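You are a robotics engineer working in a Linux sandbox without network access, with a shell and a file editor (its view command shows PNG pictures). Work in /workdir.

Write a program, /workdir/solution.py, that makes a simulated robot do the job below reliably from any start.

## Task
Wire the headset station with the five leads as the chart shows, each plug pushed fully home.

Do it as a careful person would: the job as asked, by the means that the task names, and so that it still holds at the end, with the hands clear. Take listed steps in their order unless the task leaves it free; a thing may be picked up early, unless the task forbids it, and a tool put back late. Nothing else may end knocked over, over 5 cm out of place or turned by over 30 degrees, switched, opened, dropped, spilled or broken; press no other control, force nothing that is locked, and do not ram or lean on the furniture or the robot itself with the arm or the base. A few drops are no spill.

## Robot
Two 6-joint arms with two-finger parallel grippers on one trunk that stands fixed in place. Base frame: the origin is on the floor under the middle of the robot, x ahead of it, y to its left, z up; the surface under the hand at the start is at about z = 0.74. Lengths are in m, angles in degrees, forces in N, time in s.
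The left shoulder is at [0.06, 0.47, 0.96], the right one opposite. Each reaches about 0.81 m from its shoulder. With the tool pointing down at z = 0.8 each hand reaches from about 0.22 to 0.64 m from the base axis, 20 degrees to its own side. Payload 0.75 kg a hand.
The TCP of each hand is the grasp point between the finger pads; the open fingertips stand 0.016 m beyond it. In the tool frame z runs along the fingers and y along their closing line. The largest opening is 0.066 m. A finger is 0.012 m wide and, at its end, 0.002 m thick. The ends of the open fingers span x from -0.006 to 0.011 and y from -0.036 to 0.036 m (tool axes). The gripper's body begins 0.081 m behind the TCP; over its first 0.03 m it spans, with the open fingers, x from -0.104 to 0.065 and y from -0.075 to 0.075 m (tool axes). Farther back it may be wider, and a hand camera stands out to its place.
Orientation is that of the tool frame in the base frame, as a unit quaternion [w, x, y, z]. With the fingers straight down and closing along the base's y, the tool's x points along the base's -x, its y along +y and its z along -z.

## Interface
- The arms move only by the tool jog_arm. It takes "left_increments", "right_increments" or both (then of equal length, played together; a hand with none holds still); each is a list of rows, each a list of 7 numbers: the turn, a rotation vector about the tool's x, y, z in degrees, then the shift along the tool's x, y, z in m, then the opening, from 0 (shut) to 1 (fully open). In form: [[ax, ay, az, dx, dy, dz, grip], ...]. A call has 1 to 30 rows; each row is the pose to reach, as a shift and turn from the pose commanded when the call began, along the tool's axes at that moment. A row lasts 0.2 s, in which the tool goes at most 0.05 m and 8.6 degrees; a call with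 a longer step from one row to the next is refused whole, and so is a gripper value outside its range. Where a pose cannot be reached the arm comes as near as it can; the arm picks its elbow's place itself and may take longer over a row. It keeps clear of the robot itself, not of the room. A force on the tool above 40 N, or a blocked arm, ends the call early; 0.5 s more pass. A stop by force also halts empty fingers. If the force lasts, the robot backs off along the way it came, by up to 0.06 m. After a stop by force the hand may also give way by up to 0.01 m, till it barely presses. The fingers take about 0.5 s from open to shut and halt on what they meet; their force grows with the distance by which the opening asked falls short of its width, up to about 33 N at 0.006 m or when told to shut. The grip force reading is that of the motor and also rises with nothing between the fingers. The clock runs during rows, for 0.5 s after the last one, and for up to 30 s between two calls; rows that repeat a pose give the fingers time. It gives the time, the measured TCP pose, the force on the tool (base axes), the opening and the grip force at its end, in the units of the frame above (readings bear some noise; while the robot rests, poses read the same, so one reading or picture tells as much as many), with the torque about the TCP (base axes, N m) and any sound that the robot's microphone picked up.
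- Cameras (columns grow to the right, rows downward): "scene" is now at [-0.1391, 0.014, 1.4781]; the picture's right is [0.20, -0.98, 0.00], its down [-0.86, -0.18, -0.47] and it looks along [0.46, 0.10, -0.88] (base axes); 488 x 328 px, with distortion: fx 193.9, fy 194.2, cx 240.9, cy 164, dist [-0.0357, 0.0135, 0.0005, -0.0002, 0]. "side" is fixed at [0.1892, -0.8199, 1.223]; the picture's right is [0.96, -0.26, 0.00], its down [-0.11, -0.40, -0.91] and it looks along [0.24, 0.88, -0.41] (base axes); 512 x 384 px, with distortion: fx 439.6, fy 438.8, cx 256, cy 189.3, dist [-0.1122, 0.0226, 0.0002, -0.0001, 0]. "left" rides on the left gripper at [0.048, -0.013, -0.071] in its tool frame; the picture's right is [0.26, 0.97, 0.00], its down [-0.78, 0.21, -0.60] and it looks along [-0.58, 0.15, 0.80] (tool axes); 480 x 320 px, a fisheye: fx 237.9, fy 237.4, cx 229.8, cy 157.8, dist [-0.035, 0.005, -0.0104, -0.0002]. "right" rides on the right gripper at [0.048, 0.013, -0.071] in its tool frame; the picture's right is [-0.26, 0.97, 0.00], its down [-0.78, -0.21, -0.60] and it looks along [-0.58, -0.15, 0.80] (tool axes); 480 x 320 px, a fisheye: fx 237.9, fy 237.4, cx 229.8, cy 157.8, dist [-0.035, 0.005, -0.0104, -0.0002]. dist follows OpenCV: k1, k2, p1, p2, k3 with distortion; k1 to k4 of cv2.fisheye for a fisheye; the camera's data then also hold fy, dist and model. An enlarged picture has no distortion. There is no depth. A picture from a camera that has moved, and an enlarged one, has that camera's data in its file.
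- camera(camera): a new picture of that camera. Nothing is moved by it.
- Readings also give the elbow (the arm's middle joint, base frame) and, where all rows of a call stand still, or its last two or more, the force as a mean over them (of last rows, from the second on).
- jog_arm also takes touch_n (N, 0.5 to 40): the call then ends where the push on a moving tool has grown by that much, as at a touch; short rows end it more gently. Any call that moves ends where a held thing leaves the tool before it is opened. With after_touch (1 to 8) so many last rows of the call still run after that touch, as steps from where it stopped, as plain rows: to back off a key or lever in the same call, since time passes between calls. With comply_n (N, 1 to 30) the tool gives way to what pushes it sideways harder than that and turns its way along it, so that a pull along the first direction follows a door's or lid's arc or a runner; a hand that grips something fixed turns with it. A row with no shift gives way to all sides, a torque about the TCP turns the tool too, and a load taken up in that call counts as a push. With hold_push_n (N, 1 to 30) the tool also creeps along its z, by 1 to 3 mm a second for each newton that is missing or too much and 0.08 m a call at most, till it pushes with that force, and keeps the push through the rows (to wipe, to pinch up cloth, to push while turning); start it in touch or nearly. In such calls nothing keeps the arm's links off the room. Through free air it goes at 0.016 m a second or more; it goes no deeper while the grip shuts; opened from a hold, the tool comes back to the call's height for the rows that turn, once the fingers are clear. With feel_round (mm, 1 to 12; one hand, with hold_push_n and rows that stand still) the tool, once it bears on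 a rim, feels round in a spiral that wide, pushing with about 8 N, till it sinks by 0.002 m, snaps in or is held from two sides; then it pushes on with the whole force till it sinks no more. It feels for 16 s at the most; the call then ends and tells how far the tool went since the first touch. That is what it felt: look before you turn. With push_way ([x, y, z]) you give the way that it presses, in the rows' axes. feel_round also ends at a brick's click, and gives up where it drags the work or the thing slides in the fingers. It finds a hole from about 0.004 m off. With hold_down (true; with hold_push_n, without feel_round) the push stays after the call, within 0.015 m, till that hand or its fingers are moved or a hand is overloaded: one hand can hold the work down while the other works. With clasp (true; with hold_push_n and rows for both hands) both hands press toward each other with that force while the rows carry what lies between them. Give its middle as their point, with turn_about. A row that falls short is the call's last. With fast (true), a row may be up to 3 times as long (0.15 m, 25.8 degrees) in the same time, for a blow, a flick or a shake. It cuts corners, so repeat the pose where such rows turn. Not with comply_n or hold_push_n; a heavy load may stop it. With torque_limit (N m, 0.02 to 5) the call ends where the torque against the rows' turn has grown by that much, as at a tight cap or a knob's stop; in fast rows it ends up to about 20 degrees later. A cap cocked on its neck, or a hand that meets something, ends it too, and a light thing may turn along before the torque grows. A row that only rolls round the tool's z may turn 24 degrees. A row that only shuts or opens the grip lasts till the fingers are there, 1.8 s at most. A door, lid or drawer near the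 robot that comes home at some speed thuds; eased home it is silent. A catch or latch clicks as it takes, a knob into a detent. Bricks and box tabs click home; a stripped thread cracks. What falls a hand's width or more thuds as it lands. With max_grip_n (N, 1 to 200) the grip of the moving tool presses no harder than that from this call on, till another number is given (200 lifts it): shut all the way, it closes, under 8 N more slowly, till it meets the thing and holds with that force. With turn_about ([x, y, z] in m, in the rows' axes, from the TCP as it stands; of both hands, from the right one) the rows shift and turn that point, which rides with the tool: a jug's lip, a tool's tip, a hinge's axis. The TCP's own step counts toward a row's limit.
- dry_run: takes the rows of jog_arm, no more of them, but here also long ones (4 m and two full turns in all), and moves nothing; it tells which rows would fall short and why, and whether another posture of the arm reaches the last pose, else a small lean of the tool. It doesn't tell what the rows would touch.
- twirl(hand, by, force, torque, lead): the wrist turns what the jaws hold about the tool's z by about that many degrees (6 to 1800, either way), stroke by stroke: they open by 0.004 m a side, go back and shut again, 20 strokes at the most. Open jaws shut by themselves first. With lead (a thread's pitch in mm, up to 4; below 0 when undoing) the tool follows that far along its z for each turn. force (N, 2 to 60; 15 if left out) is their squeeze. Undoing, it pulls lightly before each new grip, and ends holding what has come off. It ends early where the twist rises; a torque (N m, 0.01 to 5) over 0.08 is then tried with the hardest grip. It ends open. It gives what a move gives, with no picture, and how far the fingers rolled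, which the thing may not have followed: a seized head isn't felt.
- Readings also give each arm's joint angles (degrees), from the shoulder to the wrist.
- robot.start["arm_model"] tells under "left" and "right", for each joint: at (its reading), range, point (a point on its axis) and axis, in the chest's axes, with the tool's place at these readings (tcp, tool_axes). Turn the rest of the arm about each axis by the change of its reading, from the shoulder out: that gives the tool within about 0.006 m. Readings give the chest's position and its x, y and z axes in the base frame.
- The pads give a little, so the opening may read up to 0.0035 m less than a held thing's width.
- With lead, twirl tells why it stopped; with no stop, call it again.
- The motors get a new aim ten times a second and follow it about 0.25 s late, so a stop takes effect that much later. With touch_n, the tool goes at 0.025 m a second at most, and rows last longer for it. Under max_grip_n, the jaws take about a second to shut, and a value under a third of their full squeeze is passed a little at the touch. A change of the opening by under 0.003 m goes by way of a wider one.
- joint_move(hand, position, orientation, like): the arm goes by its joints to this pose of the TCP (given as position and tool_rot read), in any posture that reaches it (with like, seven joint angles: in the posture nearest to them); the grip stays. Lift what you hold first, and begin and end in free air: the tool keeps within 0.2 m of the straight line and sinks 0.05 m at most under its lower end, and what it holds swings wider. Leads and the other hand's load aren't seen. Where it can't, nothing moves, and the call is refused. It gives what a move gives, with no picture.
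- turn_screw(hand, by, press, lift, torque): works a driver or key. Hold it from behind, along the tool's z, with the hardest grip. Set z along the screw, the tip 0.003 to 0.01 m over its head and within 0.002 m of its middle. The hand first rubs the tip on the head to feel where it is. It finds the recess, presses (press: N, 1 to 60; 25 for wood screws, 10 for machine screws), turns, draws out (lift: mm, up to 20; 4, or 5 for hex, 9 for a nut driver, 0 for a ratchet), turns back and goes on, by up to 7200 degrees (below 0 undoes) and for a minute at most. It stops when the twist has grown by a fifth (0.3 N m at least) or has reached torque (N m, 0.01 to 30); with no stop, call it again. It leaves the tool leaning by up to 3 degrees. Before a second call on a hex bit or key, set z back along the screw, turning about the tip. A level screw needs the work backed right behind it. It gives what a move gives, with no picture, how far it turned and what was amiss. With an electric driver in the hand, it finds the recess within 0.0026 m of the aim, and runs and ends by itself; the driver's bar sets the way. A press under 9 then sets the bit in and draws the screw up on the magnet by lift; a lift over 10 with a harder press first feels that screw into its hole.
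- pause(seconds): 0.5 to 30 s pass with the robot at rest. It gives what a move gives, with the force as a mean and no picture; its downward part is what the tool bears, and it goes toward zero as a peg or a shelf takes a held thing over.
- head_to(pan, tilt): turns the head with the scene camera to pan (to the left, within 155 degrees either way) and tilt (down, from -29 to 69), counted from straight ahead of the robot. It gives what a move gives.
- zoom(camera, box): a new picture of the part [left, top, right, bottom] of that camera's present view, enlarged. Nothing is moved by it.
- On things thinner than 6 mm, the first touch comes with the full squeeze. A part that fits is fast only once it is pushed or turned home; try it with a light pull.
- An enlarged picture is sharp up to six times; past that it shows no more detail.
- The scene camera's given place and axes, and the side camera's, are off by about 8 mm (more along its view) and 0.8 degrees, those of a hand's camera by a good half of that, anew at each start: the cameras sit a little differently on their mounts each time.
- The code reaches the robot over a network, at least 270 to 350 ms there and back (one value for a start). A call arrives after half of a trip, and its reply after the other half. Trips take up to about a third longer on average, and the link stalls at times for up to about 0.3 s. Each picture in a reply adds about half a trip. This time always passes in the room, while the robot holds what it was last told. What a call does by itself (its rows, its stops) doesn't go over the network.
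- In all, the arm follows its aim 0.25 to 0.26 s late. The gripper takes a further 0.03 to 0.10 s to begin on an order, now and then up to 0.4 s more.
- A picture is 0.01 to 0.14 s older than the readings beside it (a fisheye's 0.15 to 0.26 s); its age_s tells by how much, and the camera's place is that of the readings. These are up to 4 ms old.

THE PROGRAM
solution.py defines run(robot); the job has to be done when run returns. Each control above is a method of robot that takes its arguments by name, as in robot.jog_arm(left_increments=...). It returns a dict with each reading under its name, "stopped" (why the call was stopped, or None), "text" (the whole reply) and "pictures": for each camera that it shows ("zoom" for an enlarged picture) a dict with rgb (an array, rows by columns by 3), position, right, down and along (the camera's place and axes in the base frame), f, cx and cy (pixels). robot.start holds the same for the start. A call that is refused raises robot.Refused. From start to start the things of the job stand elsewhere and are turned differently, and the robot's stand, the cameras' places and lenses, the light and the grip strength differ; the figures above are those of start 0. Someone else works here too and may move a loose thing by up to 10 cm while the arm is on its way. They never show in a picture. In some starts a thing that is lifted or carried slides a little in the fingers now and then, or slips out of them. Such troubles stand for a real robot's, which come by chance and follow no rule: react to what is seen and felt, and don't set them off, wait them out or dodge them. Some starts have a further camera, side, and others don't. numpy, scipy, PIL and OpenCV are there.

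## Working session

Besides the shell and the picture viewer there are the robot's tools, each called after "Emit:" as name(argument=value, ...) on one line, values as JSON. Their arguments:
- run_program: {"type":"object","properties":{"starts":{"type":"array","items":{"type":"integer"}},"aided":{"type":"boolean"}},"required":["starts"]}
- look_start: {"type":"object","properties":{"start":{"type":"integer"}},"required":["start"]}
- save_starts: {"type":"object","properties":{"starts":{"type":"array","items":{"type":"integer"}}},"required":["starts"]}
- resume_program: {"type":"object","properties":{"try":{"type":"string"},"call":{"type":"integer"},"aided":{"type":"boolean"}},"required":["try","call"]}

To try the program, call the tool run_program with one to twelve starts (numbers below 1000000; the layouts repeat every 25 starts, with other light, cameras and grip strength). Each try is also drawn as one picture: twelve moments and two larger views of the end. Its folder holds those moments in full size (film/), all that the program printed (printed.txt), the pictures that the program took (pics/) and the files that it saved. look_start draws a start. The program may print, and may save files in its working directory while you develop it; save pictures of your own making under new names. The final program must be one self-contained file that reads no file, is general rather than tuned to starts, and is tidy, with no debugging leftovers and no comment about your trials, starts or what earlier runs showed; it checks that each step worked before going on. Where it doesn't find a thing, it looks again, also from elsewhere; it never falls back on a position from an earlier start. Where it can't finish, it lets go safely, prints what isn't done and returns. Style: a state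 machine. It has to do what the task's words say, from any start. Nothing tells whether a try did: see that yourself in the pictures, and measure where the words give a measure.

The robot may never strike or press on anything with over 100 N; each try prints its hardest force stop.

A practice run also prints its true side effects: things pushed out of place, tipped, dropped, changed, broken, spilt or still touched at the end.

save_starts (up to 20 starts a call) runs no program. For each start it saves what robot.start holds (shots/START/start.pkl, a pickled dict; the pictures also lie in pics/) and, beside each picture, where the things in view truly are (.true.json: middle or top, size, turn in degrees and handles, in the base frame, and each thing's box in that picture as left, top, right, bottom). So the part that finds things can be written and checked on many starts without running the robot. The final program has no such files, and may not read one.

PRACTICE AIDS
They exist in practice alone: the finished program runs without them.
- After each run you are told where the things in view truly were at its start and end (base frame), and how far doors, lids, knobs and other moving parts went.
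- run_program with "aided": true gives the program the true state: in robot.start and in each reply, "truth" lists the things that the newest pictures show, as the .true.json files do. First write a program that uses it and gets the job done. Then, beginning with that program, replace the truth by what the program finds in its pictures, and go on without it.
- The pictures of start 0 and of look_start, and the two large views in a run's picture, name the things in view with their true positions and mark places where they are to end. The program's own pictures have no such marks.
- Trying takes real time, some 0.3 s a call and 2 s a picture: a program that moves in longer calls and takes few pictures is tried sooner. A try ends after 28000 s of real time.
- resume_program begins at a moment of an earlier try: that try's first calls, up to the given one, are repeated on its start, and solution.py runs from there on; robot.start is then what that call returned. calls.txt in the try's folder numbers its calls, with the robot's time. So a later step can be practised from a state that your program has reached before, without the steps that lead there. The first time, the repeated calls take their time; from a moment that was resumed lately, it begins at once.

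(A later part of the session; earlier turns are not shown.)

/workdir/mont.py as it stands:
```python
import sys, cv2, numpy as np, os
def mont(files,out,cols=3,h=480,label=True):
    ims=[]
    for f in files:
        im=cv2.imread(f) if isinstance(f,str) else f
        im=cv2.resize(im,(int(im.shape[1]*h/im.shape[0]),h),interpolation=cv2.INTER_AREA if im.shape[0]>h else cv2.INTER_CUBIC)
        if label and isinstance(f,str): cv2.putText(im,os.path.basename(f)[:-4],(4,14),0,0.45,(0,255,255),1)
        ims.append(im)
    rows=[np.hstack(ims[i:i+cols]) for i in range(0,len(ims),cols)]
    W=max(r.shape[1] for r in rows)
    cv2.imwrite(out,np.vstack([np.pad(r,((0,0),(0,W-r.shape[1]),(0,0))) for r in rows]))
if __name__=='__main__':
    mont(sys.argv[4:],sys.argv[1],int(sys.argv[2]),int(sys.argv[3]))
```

View /workdir/tmp/a.png

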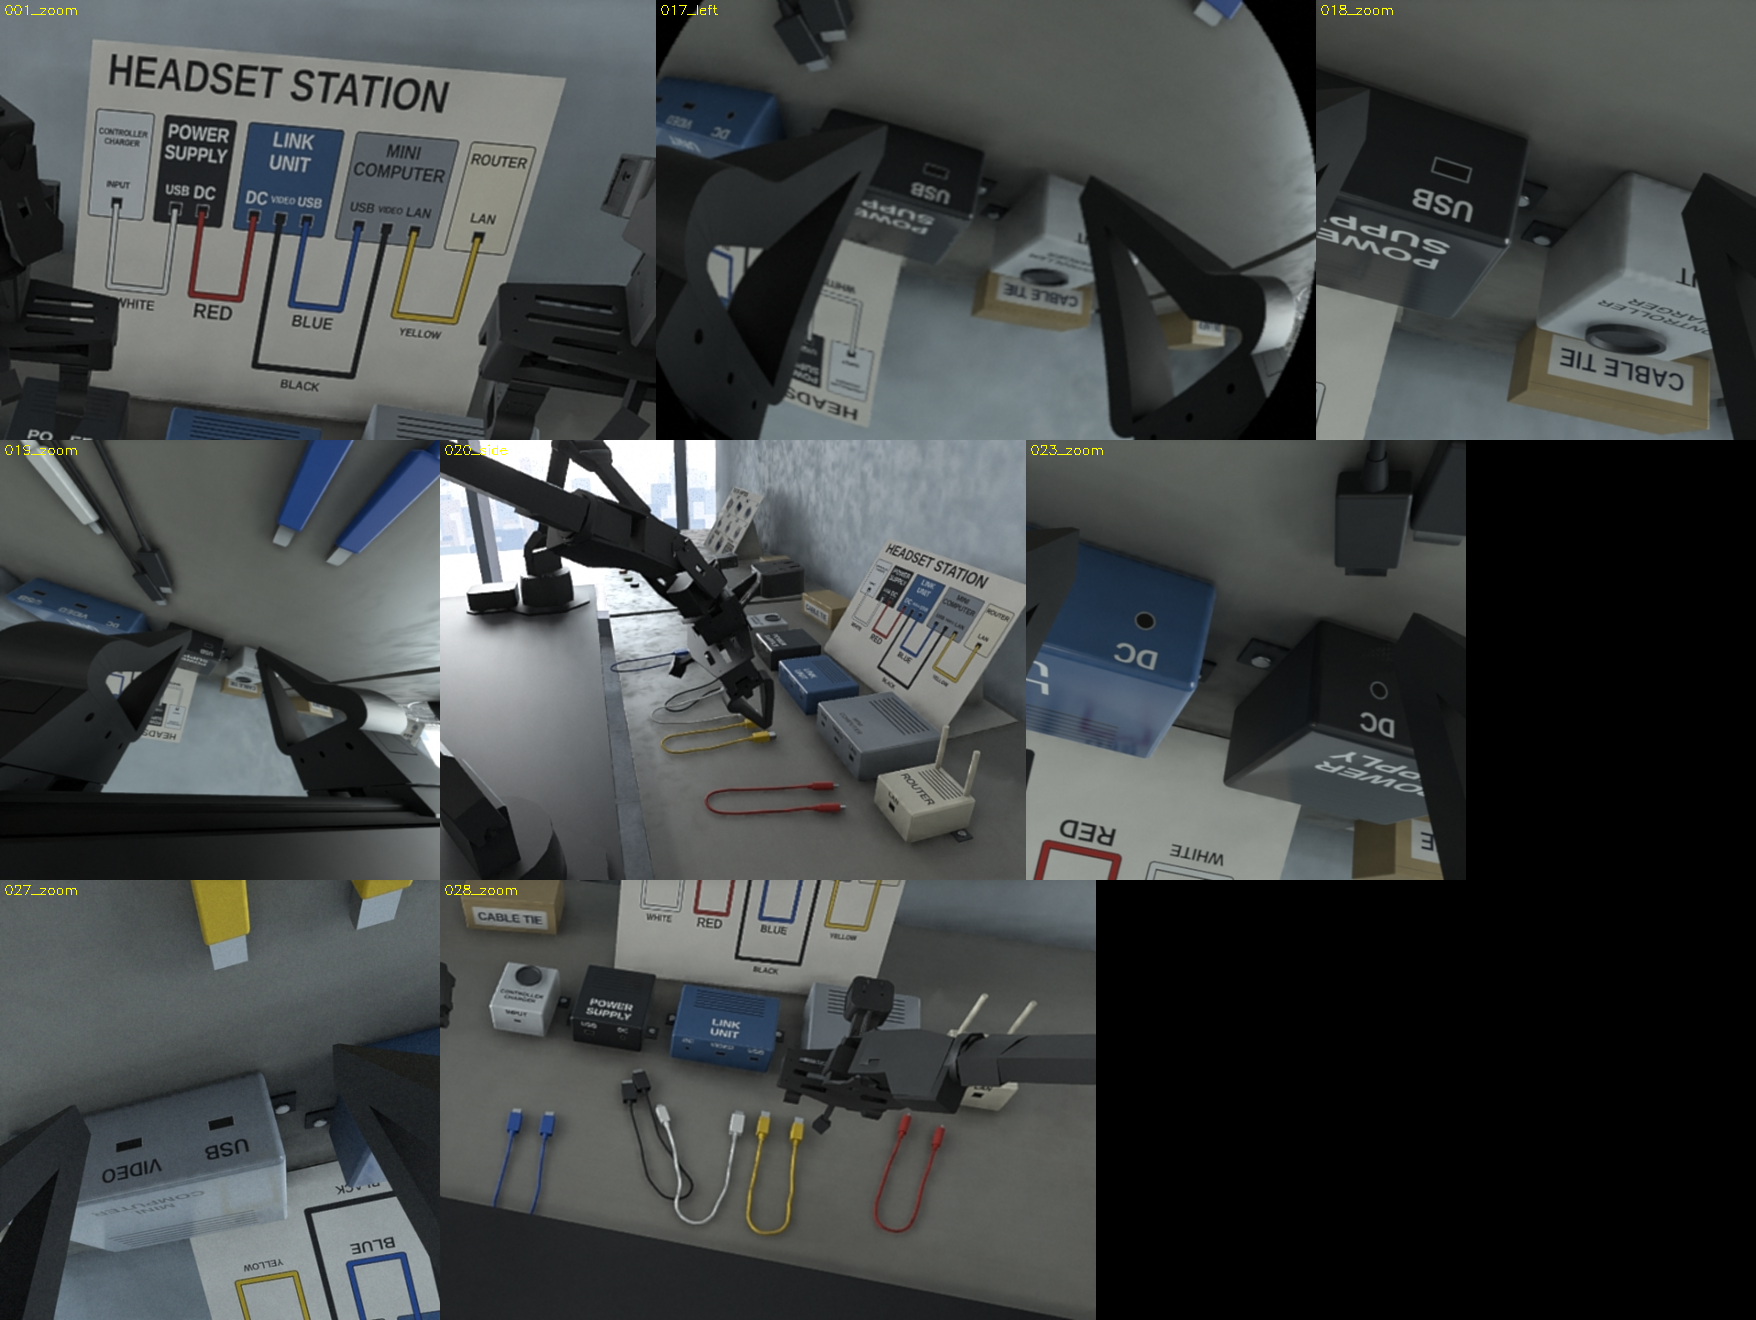

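```bash
cd /workdir
cat > xlib.py <<'EOF'
import numpy as np, time, os, sys, pickle, cv2
from scipy.spatial.transform import Rotation as Rot
np.set_printoptions(precision=4,suppress=True,linewidth=160)
def quat(q): return Rot.from_quat([q[1],q[2],q[3],q[0]]).as_matrix()
def down(yaw=0,tilt=0):
    R0=np.diag([-1.,1,-1])
    return Rot.from_euler('z',yaw,degrees=True).as_matrix()@Rot.from_euler('y',-tilt,degrees=True).as_matrix()@R0
class X:
    def __init__(s,robot):
        s.robot=robot; s.r=robot.start; s.g={'left':1,'right':1}
        s.cmd={h:s.meas(h) for h in ('left','right')}; s.n=0
    def meas(s,h): return np.array(s.r[h+'_position']),quat(s.r[h+'_tool_rot'])
    def rows(s,h,p,R,g,n=None,v=0.03):
        p0,R0=s.cmd[h]
        rv=Rot.from_matrix(R0.T@R).as_rotvec(degrees=True); d=R0.T@(np.array(p)-p0)
        n=n or int(max(1,np.ceil(np.linalg.norm(d)/v),np.ceil(np.linalg.norm(rv)/7)))
        return [[float(a) for a in list(rv*k/n)+list(d*k/n)+[g]] for k in range(1,n+1)]
    def show(s,h,tag=''):
        p,R=s.meas(h); p0,R0=s.cmd[h]
        print(f"{tag} t={s.r['clock']} {h} p={p} err_mm={np.round((p-p0)*1000,1)} rot={np.round(Rot.from_matrix(R@R0.T).as_rotvec(degrees=True),1)} F={s.r[h+'_wrist_force']} w={s.r[h+'_width']} gf={s.r[h+'_grasp_force']} {s.r['stopped'] or ''}")
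    def go(s,h,p=None,R=None,g=None,n=None,hold=0,v=0.03,quiet=False,**kw):
        p=s.cmd[h][0] if p is None else np.array(p,float); R=s.cmd[h][1] if R is None else R
        if g is not None: s.g[h]=g
        rows=s.rows(h,p,R,s.g[h],n,v); rows+=[rows[-1]]*hold
        s.r=s.robot.jog_arm(**{h+'_increments':rows},**kw)
        s.cmd[h]=(p,R)
        if not quiet: s.show(h,'go')
        return s.r
    def by(s,h,d,**kw): return s.go(h,s.cmd[h][0]+np.array(d),**kw)
    def pause(s,h,t): s.r=s.robot.pause(seconds=t); s.show(h,'  pause')
    def zoom(s,cam,box,tag=''):
        r=s.robot.zoom(camera=cam,box=[float(b) for b in box]); p=r['pictures']['zoom']
        s.n+=1; os.makedirs('v',exist_ok=True)
        pickle.dump(dict(pic=p,cam=cam,truth=r.get('truth'),read={k:v for k,v in s.r.items() if k!='pictures'}),open(f'v/{s.n:03d}_{cam}{tag}.pkl','wb'))
        cv2.imwrite(f'v/{s.n:03d}_{cam}{tag}.png',p['rgb'][:,:,::-1]); return p
EOF
cat > exp.py <<'EOF'
def run(robot):
    x=X(robot)
    x.go('right',[0.25,-0.45,1.0],down(0,30))
    x.go('left',[0.25,0.45,1.0],down(0,30))
    x.r=robot.head_to(pan=0,tilt=48); print(x.r['text'][:100], list(x.r['pictures']))
    x.zoom('scene',[0,0,488,328])
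    for u in (160,215,270): x.zoom('scene',[u,115,u+81,169])
    for u in (160,215,270): x.zoom('scene',[u,150,u+81,204])
    h='left'
    x.go(h,[0.46,0.17,0.80],down(0,30))
    for t in (0.5,0.5,1,2,4,8): x.pause(h,t)
    for d in ([0,0.002,0],[0,-0.002,0],[0,0,0.002],[0,0,-0.002],[0.005,0,0],[0,0.001,0],[0,0,-0.001]):
        print('step',d); x.by(h,d)
        for t in (0.5,2,4): x.pause(h,t)
    for h,ys in (('left',(0.30,0.27,0.18,0.13,0.06,0.02)),('right',(-0.02,-0.08,-0.13,-0.18,-0.22,-0.30,-0.34))):
        for y in ys:
            x.go(h,[0.47,y,0.795],down(0,30),hold=5)
            x.zoom(h,[110,20,350,260],'w')
        x.go(h,[0.25,np.sign(y+0.001*(h=='left'))*0.45,1.0],down(0,30))
EOF
cat xlib.py exp.py > solution.py
```

```text
(no output)
```

Emit:
run_program(starts=[0])

```text
start 0: the program ran to its end; ended at 153 s after 73 calls; force stops 0; side effects: none; picture: runs/004_start0/film.png
truly, at the start (base frame, m): white lead middle [0.326, -0.013, 0.744]; white plug middle [0.42, 0.054, 0.745], turned -63.0 degrees; white plug middle [0.427, -0.052, 0.745], turned -91.0 degrees; red lead middle [0.372, -0.286, 0.743]; red plug middle [0.477, -0.287, 0.746], turned -104.0 degrees; red plug middle [0.465, -0.334, 0.746], turned -104.0 degrees; black lead middle [0.359, 0.052, 0.743]; black plug middle [0.45, 0.112, 0.746], turned -72.0 degrees; black plug middle [0.475, 0.098, 0.746], turned -62.0 degrees; blue lead middle [0.263, 0.228, 0.743]; blue plug middle [0.363, 0.262, 0.745], turned -84.0 degrees; blue plug middle [0.368, 0.215, 0.745], turned -84.0 degrees; yellow lead middle [0.329, -0.111, 0.743]; yellow plug middle [0.432, -0.089, 0.746], turned -91.0 degrees; yellow plug middle [0.431, -0.137, 0.746], turned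 -91.0 degrees
truly, at the end (base frame, m): white lead middle [0.326, -0.013, 0.744]; white plug middle [0.42, 0.054, 0.745], turned -63.0 degrees; white plug middle [0.427, -0.052, 0.745], turned -91.0 degrees; red lead middle [0.372, -0.286, 0.743]; red plug middle [0.477, -0.287, 0.746], turned -104.0 degrees; red plug middle [0.465, -0.334, 0.746], turned -104.0 degrees; black lead middle [0.359, 0.052, 0.743]; black plug middle [0.45, 0.112, 0.746], turned -72.0 degrees; black plug middle [0.475, 0.098, 0.746], turned -62.0 degrees; blue lead middle [0.263, 0.228, 0.743]; blue plug middle [0.363, 0.262, 0.745], turned -84.0 degrees; blue plug middle [0.368, 0.215, 0.745], turned -84.0 degrees; yellow lead middle [0.329, -0.111, 0.743]; yellow plug middle [0.432, -0.089, 0.746], turned -91.0 degrees; yellow plug middle [0.431, -0.137, 0.746], turned -91.0 degrees
5.2 left p=[0.4657 0.1696 0.8039] err_mm=[ 0.7 -1.4  3.9] rot=[-0.3 -0.3  0.3] F=[-0.8, 1.6, 1.5] w=0.0659 gf=0.1 
step [0, 0, -0.001]
go t=96.3 left p=[0.4657 0.1696 0.8038] err_mm=[ 0.7 -1.4  4.8] rot=[-0.2 -0.3  0.2] F=[-1.7, 0.4, 2.4] w=0.0659 gf=0.0 
  pause t=97.6 left p=[0.4657 0.1697 0.8037] err_mm=[ 0.7 -1.3  4.7] rot=[-0.2 -0.3  0.2] F=[-1.7, 0.5, 2.7] w=0.0659 gf=0.1 
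  pause t=100.4 left p=[0.4658 0.1697 0.8031] err_mm=[ 0.8 -1.3  4.1] rot=[-0.2 -0.3  0.2] F=[-1.1, 0.7, 2.3] w=0.0659 gf=0.1 
  pause t=105.2 left p=[0.4657 0.1698 0.8027] err_mm=[ 0.7 -1.2  3.7] rot=[-0.2 -0.3  0.2] F=[-1.1, 1.1, 2.6] w=0.0659 gf=0.2 
go t=108.1 left p=[0.4677 0.2989 0.7868] err_mm=[-2.3 -1.1 -8.2] rot=[0.4 1.  0.1] F=[9.3, -6.4, -6.4] w=0.0659 gf=0.1 
go t=110.6 left p=[0.4693 0.271  0.7977] err_mm=[-0.7  1.   2.7] rot=[-0.3 -0.1  0.2] F=[-6.5, 6.1, 2.7] w=0.0659 gf=0.1 
go t=113.7 left p=[0.4698 0.1811 0.7999] err_mm=[-0.2  1.1  4.9] rot=[-0.3 -0.3  0.3] F=[-7.4, 8.4, 2.7] w=0.0659 gf=0.1 
go t=116.4 left p=[0.4709 0.1316 0.7997] err_mm=[0.9 1.6 4.7] rot=[-0.2 -0.1  0.3] F=[-7.9, 8.5, 2.8] w=0.0659 gf=0.0 
go t=119.4 left p=[0.4714 0.0616 0.8005] err_mm=[1.4 1.6 5.5] rot=[-0.2 -0.1  0.3] F=[-9.6, 12.7, 2.0] w=0.0659 gf=0.1 
go t=122.2 left p=[0.4715 0.0214 0.7996] err_mm=[1.5 1.4 4.6] rot=[ 0.  -0.3  0.4] F=[-10.0, 14.8, 2.8] w=0.0659 gf=0.1 
go t=127.1 left p=[0.2515 0.4488 0.9992] err_mm=[ 1.5 -1.2 -0.8] rot=[-0.4 -0.1 -0.2] F=[6.5, -1.3, 2.1] w=0.0659 gf=0.0 
go t=132.5 right p=[ 0.4711 -0.02    0.7971] err_mm=[1.1 0.  2.1] rot=[ 0.  -0.3 -0.1] F=[-9.9, -15.5, 2.4] w=0.0659 gf=0.0 
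go t=135.2 right p=[ 0.466  -0.0815  0.777 ] err_mm=[ -4.   -1.5 -18. ] rot=[-1.5  0.9  0.2] F=[9.5, 13.6, -5.9] w=0.0659 gf=0.0 
go t=137.9 right p=[ 0.4664 -0.1315  0.779 ] err_mm=[ -3.6  -1.5 -16. ] rot=[-1.3  1.   0.1] F=[8.2, 10.8, -6.9] w=0.0659 gf=0.0 
go t=140.7 right p=[ 0.4665 -0.1811  0.7815] err_mm=[ -3.5  -1.1 -13.5] rot=[-1.1  0.9  0.1] F=[8.4, 9.3, -5.4] w=0.0659 gf=0.0 
go t=143.4 right p=[ 0.4662 -0.2195  0.7828] err_mm=[ -3.8   0.5 -12.2] rot=[-0.8  1.   0. ] F=[9.1, 8.6, -6.1] w=0.0659 gf=0.0 
go t=146.3 right p=[ 0.4675 -0.2989  0.7864] err_mm=[-2.5  1.1 -8.6] rot=[-0.2  1.  -0.1] F=[8.3, 6.4, -6.8] w=0.0659 gf=0.0 
go t=149.0 right p=[ 0.4671 -0.3378  0.7864] err_mm=[-2.9  2.2 -8.6] rot=[-0.1  1.   0.1] F=[8.4, 5.0, -6.5] w=0.0659 gf=0.0 
go t=152.5 right p=[ 0.2488 -0.4495  0.9936] err_mm=[-1.2  0.5 -6.4] rot=[0.4 0.6 0.3] F=[1.6, 1.6, -6.8] w=0.0659 gf=0.0
```

```bash
cd /workdir; head -42 runs/004_start0/printed.txt | cut -c1-140 | sed 's/w=0.0659.*//'; cd runs/004_start0/v; python3 /workdir/mont.py /workdir/tmp/a.png 5 380 0[01][089]_left*.png 01[1-9]*.png 02*.png;  python3 /workdir/mont.py /workdir/tmp/b.png 3 400 00[2-7]*.png
```

```text
go t=2.8 right p=[ 0.2501 -0.4487  0.9999] err_mm=[ 0.1  1.3 -0.1] rot=[0.2 0.1 0.2] F=[5.9, 2.3, 5.4] 
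go t=6.0 left p=[0.2495 0.4486 1.0012] err_mm=[-0.5 -1.4  1.2] rot=[-0.4 -0.1 -0.2] F=[6.4, -4.1, 4.4] 
clock: 7.5
left_position: [0.2492, 0.4493, 1.0008]
left_tool_rot: [0.259, 0.0, 0.966, -0.004]
left_w []
go t=14.4 left p=[0.4599 0.1722 0.8044] err_mm=[-0.1  2.2  4.4] rot=[-0.1 -0.3  0.1] F=[-7.6, 7.8, 2.7] 
  pause t=15.8 left p=[0.4609 0.1711 0.8044] err_mm=[0.9 1.1 4.4] rot=[-0.3 -0.3  0.1] F=[-7.1, 8.6, 1.8] 
  pause t=17.1 left p=[0.4611 0.1708 0.8045] err_mm=[1.1 0.8 4.5] rot=[-0.3 -0.4  0.2] F=[-5.1, 7.6, 3.3] 
  pause t=18.9 left p=[0.4611 0.1704 0.8047] err_mm=[1.1 0.4 4.7] rot=[-0.3 -0.4  0.2] F=[-5.4, 6.9, 2.8] 
  pause t=21.7 left p=[0.4613 0.1699 0.8044] err_mm=[ 1.3 -0.1  4.4] rot=[-0.3 -0.3  0.3] F=[-7.6, 8.2, 1.4] 
  pause t=26.5 left p=[0.4616 0.1694 0.8043] err_mm=[ 1.6 -0.6  4.3] rot=[-0.3 -0.3  0.2] F=[-3.1, 3.6, 2.4] 
  pause t=35.3 left p=[0.4612 0.1692 0.8036] err_mm=[ 1.2 -0.8  3.6] rot=[-0.3 -0.3  0.3] F=[-2.2, 2.4, 1.5] 
step [0, 0.002, 0]
go t=36.3 left p=[0.4611 0.1693 0.8035] err_mm=[ 1.1 -2.7  3.5] rot=[-0.3 -0.3  0.3] F=[-0.9, -1.1, 2.0] 
  pause t=37.6 left p=[0.4611 0.1695 0.8033] err_mm=[ 1.1 -2.5  3.3] rot=[-0.3 -0.2  0.3] F=[-0.3, -0.6, 2.0] 
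  pause t=40.5 left p=[0.461  0.1698 0.8029] err_mm=[ 1.  -2.2  2.9] rot=[-0.3 -0.2  0.3] F=[-0.4, -1.8, 1.4] 
  pause t=45.3 left p=[0.4609 0.1704 0.8024] err_mm=[ 0.9 -1.6  2.4] rot=[-0.2 -0.1  0.2] F=[0.5, -1.2, 1.4] 
step [0, -0.002, 0]
go t=46.3 left p=[0.4608 0.1704 0.8023] err_mm=[0.8 0.4 2.3] rot=[-0.2 -0.1  0.3] F=[-4.2, 4.9, 1.6] 
  pause t=47.7 left p=[0.4609 0.1702 0.8024] err_mm=[0.9 0.2 2.4] rot=[-0.2 -0.1  0.3] F=[-3.8, 4.0, 0.2] 
  pause t=50.5 left p=[0.4611 0.1699 0.8025] err_mm=[ 1.1 -0.1  2.5] rot=[-0.2 -0.1  0.3] F=[-3.0, 3.2, 1.0] 
  pause t=55.3 left p=[0.461  0.1698 0.8025] err_mm=[ 1.  -0.2  2.5] rot=[-0.2 -0.2  0.3] F=[-2.1, 1.9, 1.0] 
step [0, 0, 0.002]
go t=56.3 left p=[0.4606 0.17   0.8023] err_mm=[0.6 0.  0.3] rot=[-0.1 -0.   0.2] F=[1.0, 0.7, -0.3] 
  pause t=57.6 left p=[0.4605 0.1701 0.8022] err_mm=[0.5 0.1 0.2] rot=[-0.1 -0.   0.2] F=[1.0, -0.4, -1.2] 
  pause t=60.5 left p=[0.4606 0.1699 0.8024] err_mm=[ 0.6 -0.1  0.4] rot=[ 0.  -0.   0.4] F=[1.1, 0.0, -0.5] 
  pause t=65.3 left p=[0.4604 0.17   0.8023] err_mm=[0.4 0.  0.3] rot=[ 0.1 -0.   0.3] F=[-0.2, 0.5, -1.4] 
step [0, 0, -0.002]
go t=66.3 left p=[0.4604 0.1699 0.8023] err_mm=[ 0.4 -0.1  2.3] rot=[ 0.1 -0.   0.3] F=[-0.8, 1.6, 1.2] 
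  pause t=67.7 left p=[0.4604 0.1699 0.8023] err_mm=[ 0.4 -0.1  2.3] rot=[ 0.1 -0.   0.3] F=[-1.0, 0.7, 1.6] 
  pause t=70.5 left p=[0.4604 0.1697 0.8023] err_mm=[ 0.4 -0.3  2.3] rot=[ 0.1 -0.   0.3] F=[-0.8, 0.9, 0.8] 
  pause t=75.3 left p=[0.4604 0.1698 0.8021] err_mm=[ 0.4 -0.2  2.1] rot=[ 0.1 -0.   0.3] F=[-0.3, -0.4, 1.2] 
step [0.005, 0, 0]
go t=76.3 left p=[0.4631 0.169  0.8038] err_mm=[-1.9 -1.   3.8] rot=[-0.1 -0.1  0.1] F=[-7.7, 8.0, 2.7] 
  pause t=77.6 left p=[0.4635 0.1688 0.804 ] err_mm=[-1.5 -1.2  4. ] rot=[-0.2 -0.2 -0.1] F=[-7.5, 6.9, 2.2] 
  pause t=80.4 left p=[0.4643 0.169  0.8042] err_mm=[-0.7 -1.   4.2] rot=[-0.1 -0.2  0.1] F=[-6.1, 3.9, 3.7] 
  pause t=85.2 left p=[0.4648 0.1686 0.8046] err_mm=[-0.2 -1.4  4.6] rot=[-0.3 -0.3  0.2] F=[-4.2, 3.3, 2.0] 
step [0, 0.001, 0]
go t=86.2 left p=[0.4652 0.169  0.8046] err_mm=[ 0.2 -2.   4.6] rot=[-0.3 -0.3  0.2] F=[-2.9, 2.5, 2.1] 
  pause t=87.6 left p=[0.4653 0.1691 0.8045] err_mm=[ 0.3 -1.9  4.5] rot=[-0.3 -0.3  0.3] F=[-2.8, 2.0, 2.3] 
  pause t=90.4 left p=[0.4655 0.1694 0.8042] err_mm=[ 0.5 -1.6  4.2] rot=[-0.3 -0.3  0.3] F=[-2.6, 1.0, 2.0] 
```

View /workdir/tmp/a.png

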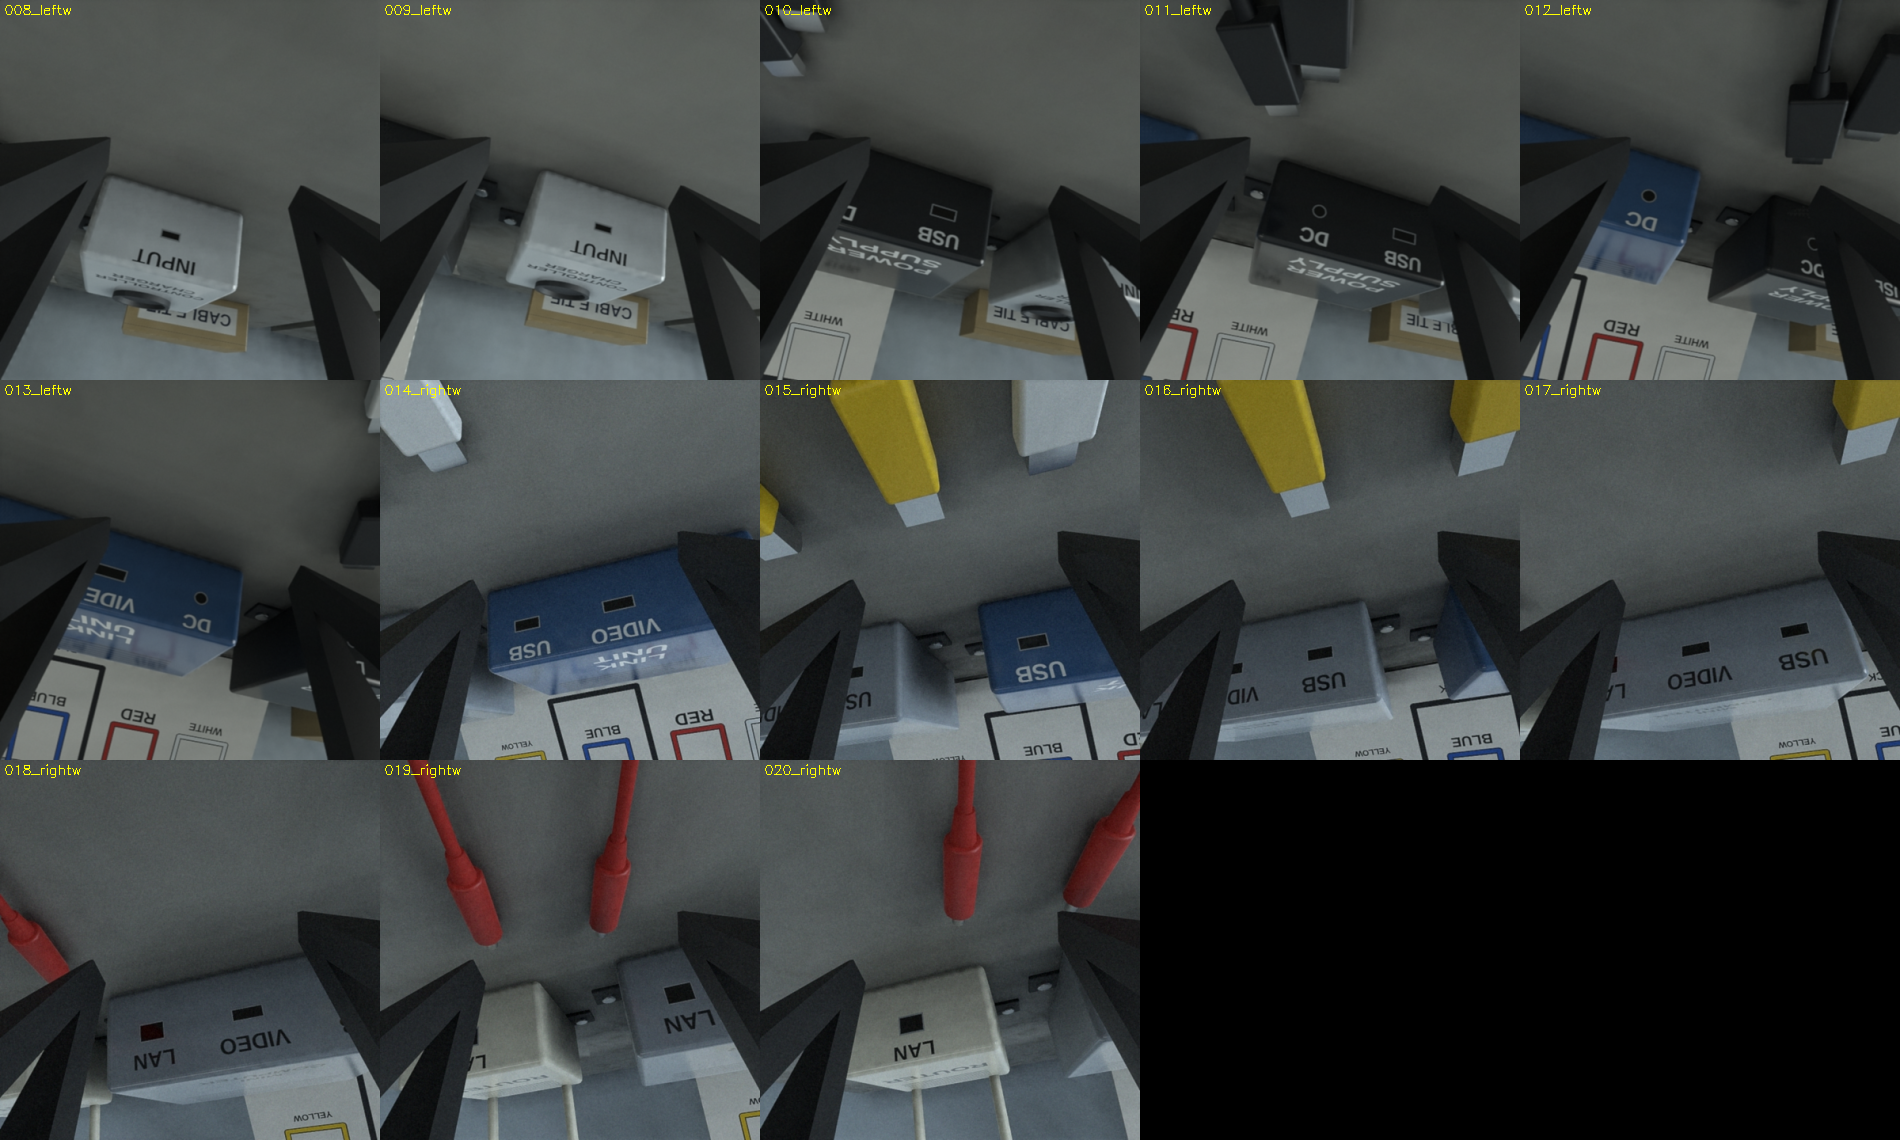

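View /workdir/tmp/b.png

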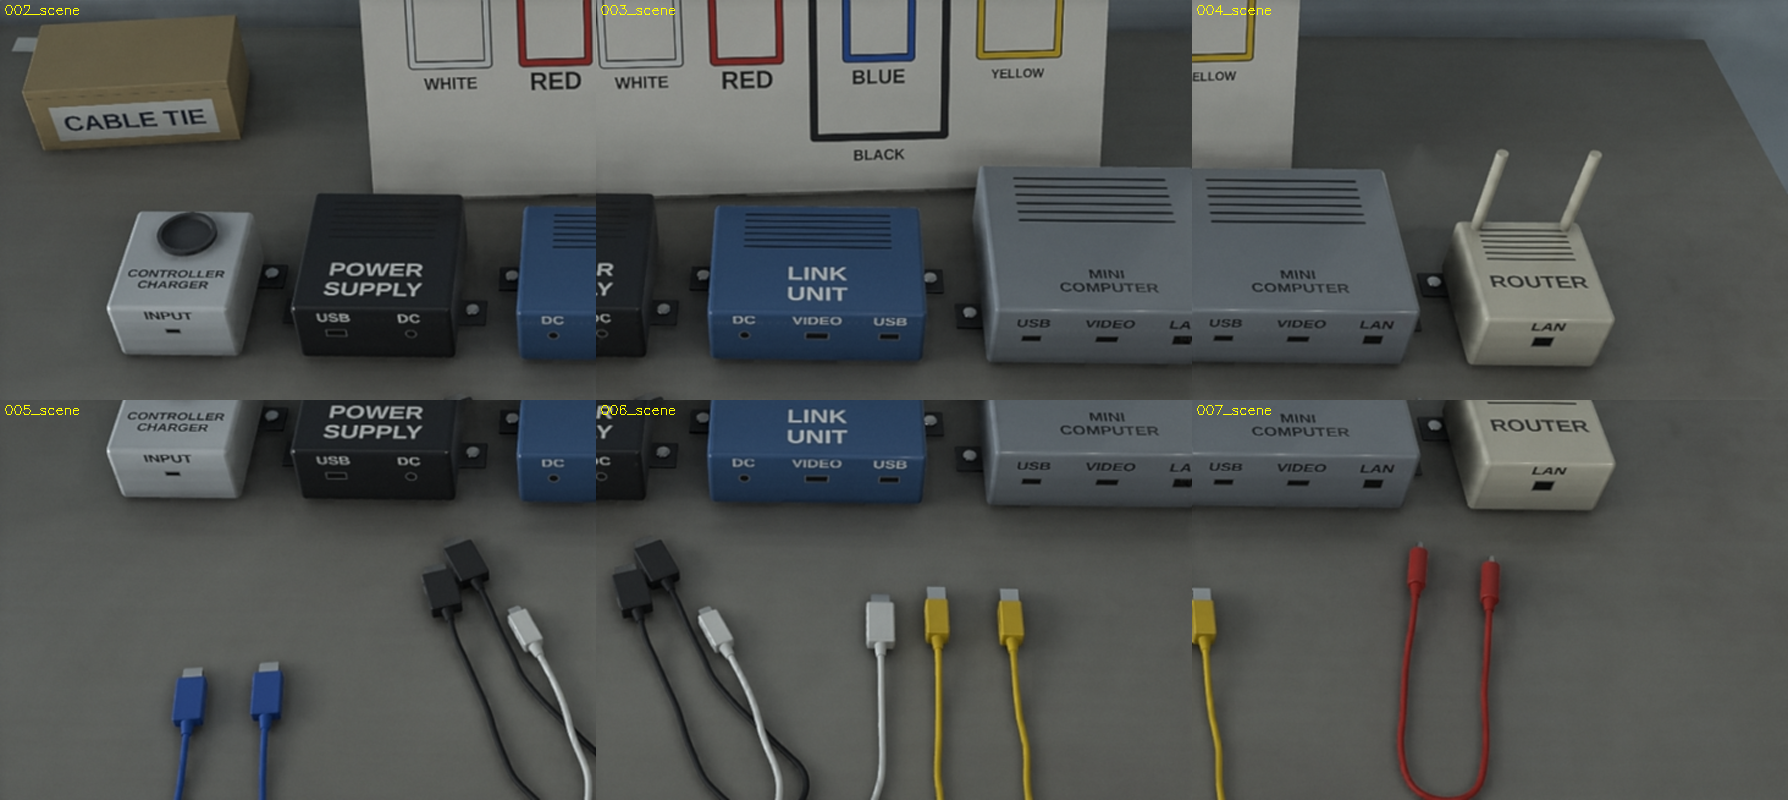

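```bash
cd /workdir; cat > tools.py <<'EOF'
import numpy as np, cv2, pickle, glob, json
from scipy.spatial.transform import Rotation as Rot
np.set_printoptions(precision=4,suppress=True,linewidth=160)
class Cam:
    def __init__(s,p):
        s.rgb=p['rgb']; s.c=np.array(p['position'],float); M=np.array([p['right'],p['down'],p['along']],float).T
        u,_,vt=np.linalg.svd(M); s.R=u@vt; s.f=p['f']; s.cx=p['cx']; s.cy=p['cy']
    def proj(s,P):
        q=(np.asarray(P)-s.c)@s.R; return np.stack([s.f*q[...,0]/q[...,2]+s.cx,s.f*q[...,1]/q[...,2]+s.cy],-1)
    def ray(s,uv):
        uv=np.asarray(uv,float); return np.stack([(uv[...,0]-s.cx)/s.f,(uv[...,1]-s.cy)/s.f,np.ones(uv.shape[:-1])],-1)@s.R.T
    def onz(s,uv,z):
        d=s.ray(uv); return s.c+d*((z-s.c[2])/d[...,2])[...,None]
    def ortho(s,o,ex,ey,w,h,off=0.0):
        X,Y=np.meshgrid(np.arange(w),np.arange(h)); P=np.array(o)+X[...,None]*np.array(ex)+Y[...,None]*np.array(ey)
        uv=(s.proj(P)+off).astype(np.float32); return cv2.remap(s.rgb,uv[...,0],uv[...,1],cv2.INTER_CUBIC)
def load(f): d=pickle.load(open(f,'rb')); d['C']=Cam(d['pic']); return d
def save(f,im): cv2.imwrite(f,np.ascontiguousarray(im[...,::-1]) if im.ndim==3 else im)
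EOF
python3 - <<'EOF'
from tools import *
k=400/327
D={i:load(glob.glob(f'runs/004_start0/v/{i:03d}*.pkl')[0]) for i in range(1,8)}
for i in (2,3,4): print(D[i]['C'].f,D[i]['C'].c)
def P(i,u,v,z=0.74): return D[i]['C'].onz([(u-((i-2)%3)*596)/k,(v-((i-2)//3)*400)/k],z)
for n,i,pts in [('charger',2,[(124,354),(238,356)]),('psu',2,[(302,355),(454,357)]),('link',3,[(711,361),(922,362)]),('mini',3,[(988,362)]),('mini',4,[(1402,364)]),('router',4,[(1470,365),(1597,366)])]:
    print(n,[P(i,*p) for p in pts])
print('blue',P(5,191,698,0.749),P(5,267,690,0.749),'yel',P(6,936,620,.753),P(6,1011,622,.753))
EOF
```

```text
1159.2 [-0.1212  0.0001  1.4971]
1162.8 [-0.1212  0.0001  1.4971]
1148.6 [-0.1212  0.0001  1.4971]
charger [array([0.5693, 0.3425, 0.74  ]), array([0.5675, 0.2598, 0.74  ])]
psu [array([0.5686, 0.2137, 0.74  ]), array([0.5668, 0.1038, 0.74  ])]
link [array([0.5628, 0.0555, 0.74  ]), array([ 0.5621, -0.0958,  0.74  ])]
mini [array([ 0.5622, -0.1432,  0.74  ])]
mini [array([ 0.56  , -0.3039,  0.74  ])]
router [array([ 0.5591, -0.353 ,  0.74  ]), array([ 0.5583, -0.4447,  0.74  ])]
blue [0.3886 0.257  0.749 ] [0.3948 0.2099 0.749 ] yel [ 0.4484 -0.097   0.753 ] [ 0.4468 -0.146   0.753 ]
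```

```bash
cd /workdir; cat >> xlib.py <<'EOF'
    def campose(s,h):
        p,R=s.meas(h); sg=1 if h=='left' else -1
        M=np.array([[0.26*sg,0.97,0],[-0.78,0.21*sg,-0.6],[-0.58,0.15*sg,0.8]]).T; u,_,vt=np.linalg.svd(M)
        return p+R@np.array([0.048,-0.013*sg,-0.071]),R@(u@vt)
    def fish(s,h,P):
        c,R=s.campose(h); q=(np.array(P)-c)@R; r=np.hypot(q[0],q[1]); t=np.arctan2(r,q[2])
        td=t*(1-0.035*t**2+0.005*t**4-0.0104*t**6); return np.array([229.8+237.9*td*q[0]/r,157.8+237.4*td*q[1]/r])
    def look(s,h,P,size,tag=''):
        u,v=s.fish(h,P); u=np.clip(u,size/2,480-size/2); v=np.clip(v,size/2,320-size/2)
        return s.zoom(h,[u-size/2,v-size/2,u+size/2,v+size/2],tag)
EOF
cat > exp.py <<'EOF'
def run(robot):
    x=X(robot); t0=time.time()
    x.go('right',[0.25,-0.45,1.0],down(0,30),quiet=True)
    S=[('left','in',0.308),('left','pusb',0.193),('left','pdc',0.139),('left','ldc',0.039),('right','lvid',-0.013),('right','lusb',-0.065),('right','musb',-0.165),('right','mvid',-0.217),('right','mlan',-0.27),('right','rlan',-0.392)]
    for h,n,y in S:
        if n=='lvid': x.go('left',[0.25,0.45,1.0],down(0,30),quiet=True)
        sg=1 if h=='left' else -1
        x.go(h,[0.49,y+0.013*sg,0.785],down(0,42),hold=3,quiet=True)
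        x.look(h,[0.548,y,0.77],100,'_'+n+'_a')
        x.go(h,[0.50,y+0.013*sg,0.83],down(0,48),hold=3,quiet=True)
        x.look(h,[0.548,y,0.765],290 if n in('lvid','mvid') else 200,'_'+n+'_w')
        x.go(h,[0.50,y+0.05*sg,0.825],down(-22*sg,48),hold=3,quiet=True)
        x.look(h,[0.548,y,0.765],150,'_'+n+'_b')
    print(time.time()-t0)
EOF
cat xlib.py exp.py > solution.py
```

```text
(no output)
```

Emit:
run_program(starts=[0], aided=true)

```text
start 0: the program ran to its end; ended at 87 s after 62 calls; force stops 1, the hardest at 47 N; side effects: none; picture: runs/005_start0/film.png
truly, at the start (base frame, m): white lead middle [0.326, -0.013, 0.744]; white plug middle [0.42, 0.054, 0.745], turned -63.0 degrees; white plug middle [0.427, -0.052, 0.745], turned -91.0 degrees; red lead middle [0.372, -0.286, 0.743]; red plug middle [0.477, -0.287, 0.746], turned -104.0 degrees; red plug middle [0.465, -0.334, 0.746], turned -104.0 degrees; black lead middle [0.359, 0.052, 0.743]; black plug middle [0.45, 0.112, 0.746], turned -72.0 degrees; black plug middle [0.475, 0.098, 0.746], turned -62.0 degrees; blue lead middle [0.263, 0.228, 0.743]; blue plug middle [0.363, 0.262, 0.745], turned -84.0 degrees; blue plug middle [0.368, 0.215, 0.745], turned -84.0 degrees; yellow lead middle [0.329, -0.111, 0.743]; yellow plug middle [0.432, -0.089, 0.746], turned -91.0 degrees; yellow plug middle [0.431, -0.137, 0.746], turned -91.0 degrees
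truly, at the end (base frame, m): white lead middle [0.326, -0.013, 0.744]; white plug middle [0.42, 0.054, 0.745], turned -63.0 degrees; white plug middle [0.427, -0.052, 0.745], turned -91.0 degrees; red lead middle [0.372, -0.286, 0.743]; red plug middle [0.477, -0.287, 0.746], turned -104.0 degrees; red plug middle [0.465, -0.334, 0.746], turned -104.0 degrees; black lead middle [0.359, 0.052, 0.743]; black plug middle [0.45, 0.112, 0.746], turned -72.0 degrees; black plug middle [0.475, 0.098, 0.746], turned -62.0 degrees; blue lead middle [0.263, 0.228, 0.743]; blue plug middle [0.363, 0.262, 0.745], turned -84.0 degrees; blue plug middle [0.368, 0.215, 0.745], turned -84.0 degrees; yellow lead middle [0.329, -0.111, 0.743]; yellow plug middle [0.432, -0.089, 0.746], turned -91.0 degrees; yellow plug middle [0.431, -0.137, 0.746], turned -91.0 degrees
151.82859921455383
```

```bash
cd /workdir; cat > exp.py <<'EOF'
def run(robot):
    x=X(robot); t0=time.time()
    T={}
    for t in robot.start['truth'] if isinstance(robot.start['truth'],list) else robot.start['truth']['things']:
        if 'plug' in t['name']: T[(t['name'],tuple(t['size']))]=t
    x.go('right',[0.25,-0.45,1.0],down(0,30),quiet=True)
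    x.go('left',[0.25,0.45,1.0],down(0,30),quiet=True)
    x.r=robot.head_to(pan=0,tilt=48)
    for u in (130,190,250): x.zoom('scene',[u,135,u+95,198])
    last='left'
    for t in sorted(T.values(),key=lambda t:-t['centre'][1]):
        P=np.array(t['centre']); h='left' if P[1]>0.02 else 'right'; sg=1 if h=='left' else -1
        if h!=last: x.go(last,[0.25,0.45,1.0],down(0,30),quiet=True); last=h
        yaw=t['yaw']+90; n=t['name'].split()[0]+str(t['size'][2])
        def at(yw,tilt,back,z):
            R=down(yw,tilt); a=np.array([np.cos(np.radians(yw)),np.sin(np.radians(yw)),0])
            x.go(h,P*[1,1,0]-a*back+[0,0,z]+R[:,1]*0.013*sg,R,hold=3,quiet=True)
        at(yaw,0,-0.025,0.785); x.look(h,P,130,'_'+n+'_top')
        at(yaw,30,-0.01,0.785); x.look(h,P,120,'_'+n+'_back')
        at(-70*sg,30,0.0,0.785); x.look(h,P,140,'_'+n+'_side')
        x.by(h,[0,0,0.04],quiet=True)
    print(time.time()-t0)
EOF
cat xlib.py exp.py > solution.py
```

```text
(no output)
```

Emit:
run_program(starts=[18], aided=true)

```text
start 18: the program ran to its end; ended at 84 s after 49 calls; force stops 1, the hardest at 45 N; side effects: none; picture: runs/006_start18/film.png
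truly, at the start (base frame, m): white lead middle [0.344, 0.017, 0.743]; white plug middle [0.441, 0.05, 0.744], turned -85.0 degrees; white plug middle [0.448, 0.002, 0.745], turned -85.0 degrees; red lead middle [0.334, -0.299, 0.743]; red plug middle [0.433, -0.266, 0.746], turned -85.0 degrees; red plug middle [0.437, -0.314, 0.746], turned -85.0 degrees; black lead middle [0.324, 0.212, 0.743]; black plug middle [0.433, 0.165, 0.745], turned -125.0 degrees; black plug middle [0.406, 0.126, 0.745], turned -125.0 degrees; blue lead middle [0.347, 0.31, 0.743]; blue plug middle [0.452, 0.316, 0.745], turned -100.0 degrees; blue plug middle [0.444, 0.268, 0.745], turned -100.0 degrees; yellow lead middle [0.326, -0.072, 0.743]; yellow plug middle [0.428, -0.048, 0.746], turned -90.0 degrees; yellow plug middle [0.428, -0.096, 0.746], turned -90.0 degrees
truly, at the end (base frame, m): white lead middle [0.344, 0.017, 0.743]; white plug middle [0.441, 0.05, 0.744], turned -85.0 degrees; white plug middle [0.448, 0.002, 0.745], turned -85.0 degrees; red lead middle [0.334, -0.299, 0.743]; red plug middle [0.433, -0.266, 0.746], turned -85.0 degrees; red plug middle [0.437, -0.314, 0.746], turned -85.0 degrees; black lead middle [0.324, 0.212, 0.743]; black plug middle [0.433, 0.165, 0.745], turned -125.0 degrees; black plug middle [0.406, 0.126, 0.745], turned -125.0 degrees; blue lead middle [0.347, 0.31, 0.743]; blue plug middle [0.452, 0.316, 0.745], turned -100.0 degrees; blue plug middle [0.444, 0.268, 0.745], turned -100.0 degrees; yellow lead middle [0.326, -0.072, 0.743]; yellow plug middle [0.428, -0.048, 0.746], turned -90.0 degrees; yellow plug middle [0.428, -0.096, 0.746], turned -90.0 degrees
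74.0614652633667
```

```bash
cd /workdir; python3 - <<'EOF'
from tools import *
for run in ('005_start0','006_start18'):
  for f in sorted(glob.glob(f'runs/{run}/v/*.pkl')):
    d=load(f); r=d['read']; h=d['cam']
    if r['stopped']: print(f, r['stopped'], r[h+'_position'], r[h+'_wrist_force'], r[h+'_joint angles'], r['text'][:300])
EOF
cd runs/005_start0/v; python3 /workdir/mont.py /workdir/tmp/a.png 6 300 *.png; cd ../../006_start18/v;  python3 /workdir/mont.py /workdir/tmp/b.png 6 320 *_left*.png *_right*.png
```

```text
runs/005_start0/v/007_left_pdc_a.pkl stopped in row 5 (left hand): the force on the tool passed its limit at 47 N (the readings are from after the stop); the commanded pose is now the measured one [0.5195, 0.1629, 0.8049] [-7.1, 0.4, 9.1] [45.2, 39.7, 0.0, 93.0, -65.6, 37.1, 102.3] clock: 20.8
left_position: [0.5195, 0.1629, 0.8049]
left_tool_rot: [0.371, -0.048, 0.927, 0.029]
left_wrist_force: [-7.1, 0.4, 9.1]
left_moment: [-0.14, -0.04, -0.07]
left_width: 0.064
left_grasp_force: 0.0
left_joint angles: [45.2, 39.7, 0.0, 93.0, -65.6, 37.1, 102.3]
left_elbow: [0.227, 0.302, 1.1
runs/006_start18/v/007_left_black0.05_top.pkl stopped in row 9 (left hand): the force on the tool passed its limit at 45 N (the readings are from after the stop); the commanded pose is now the measured one [0.5396, 0.1721, 0.7936] [7.5, -7.5, 10.9] [32.1, 55.2, 0.0, 52.0, -0.7, 73.4, 45.2] clock: 23.0
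left_position: [0.5396, 0.1721, 0.7936]
left_tool_rot: [-0.001, -0.112, 0.994, 0.009]
left_wrist_force: [7.5, -7.5, 10.9]
left_mean force: [-29.7, 22.58, 16.8]
left_moment: [0.61, 0.28, 0.32]
left_width: 0.0659
left_grasp_force: 0.1
left_joint angles: [32.1, 55.2, 0.0, 52.0, -0.7, 73.4, 
```

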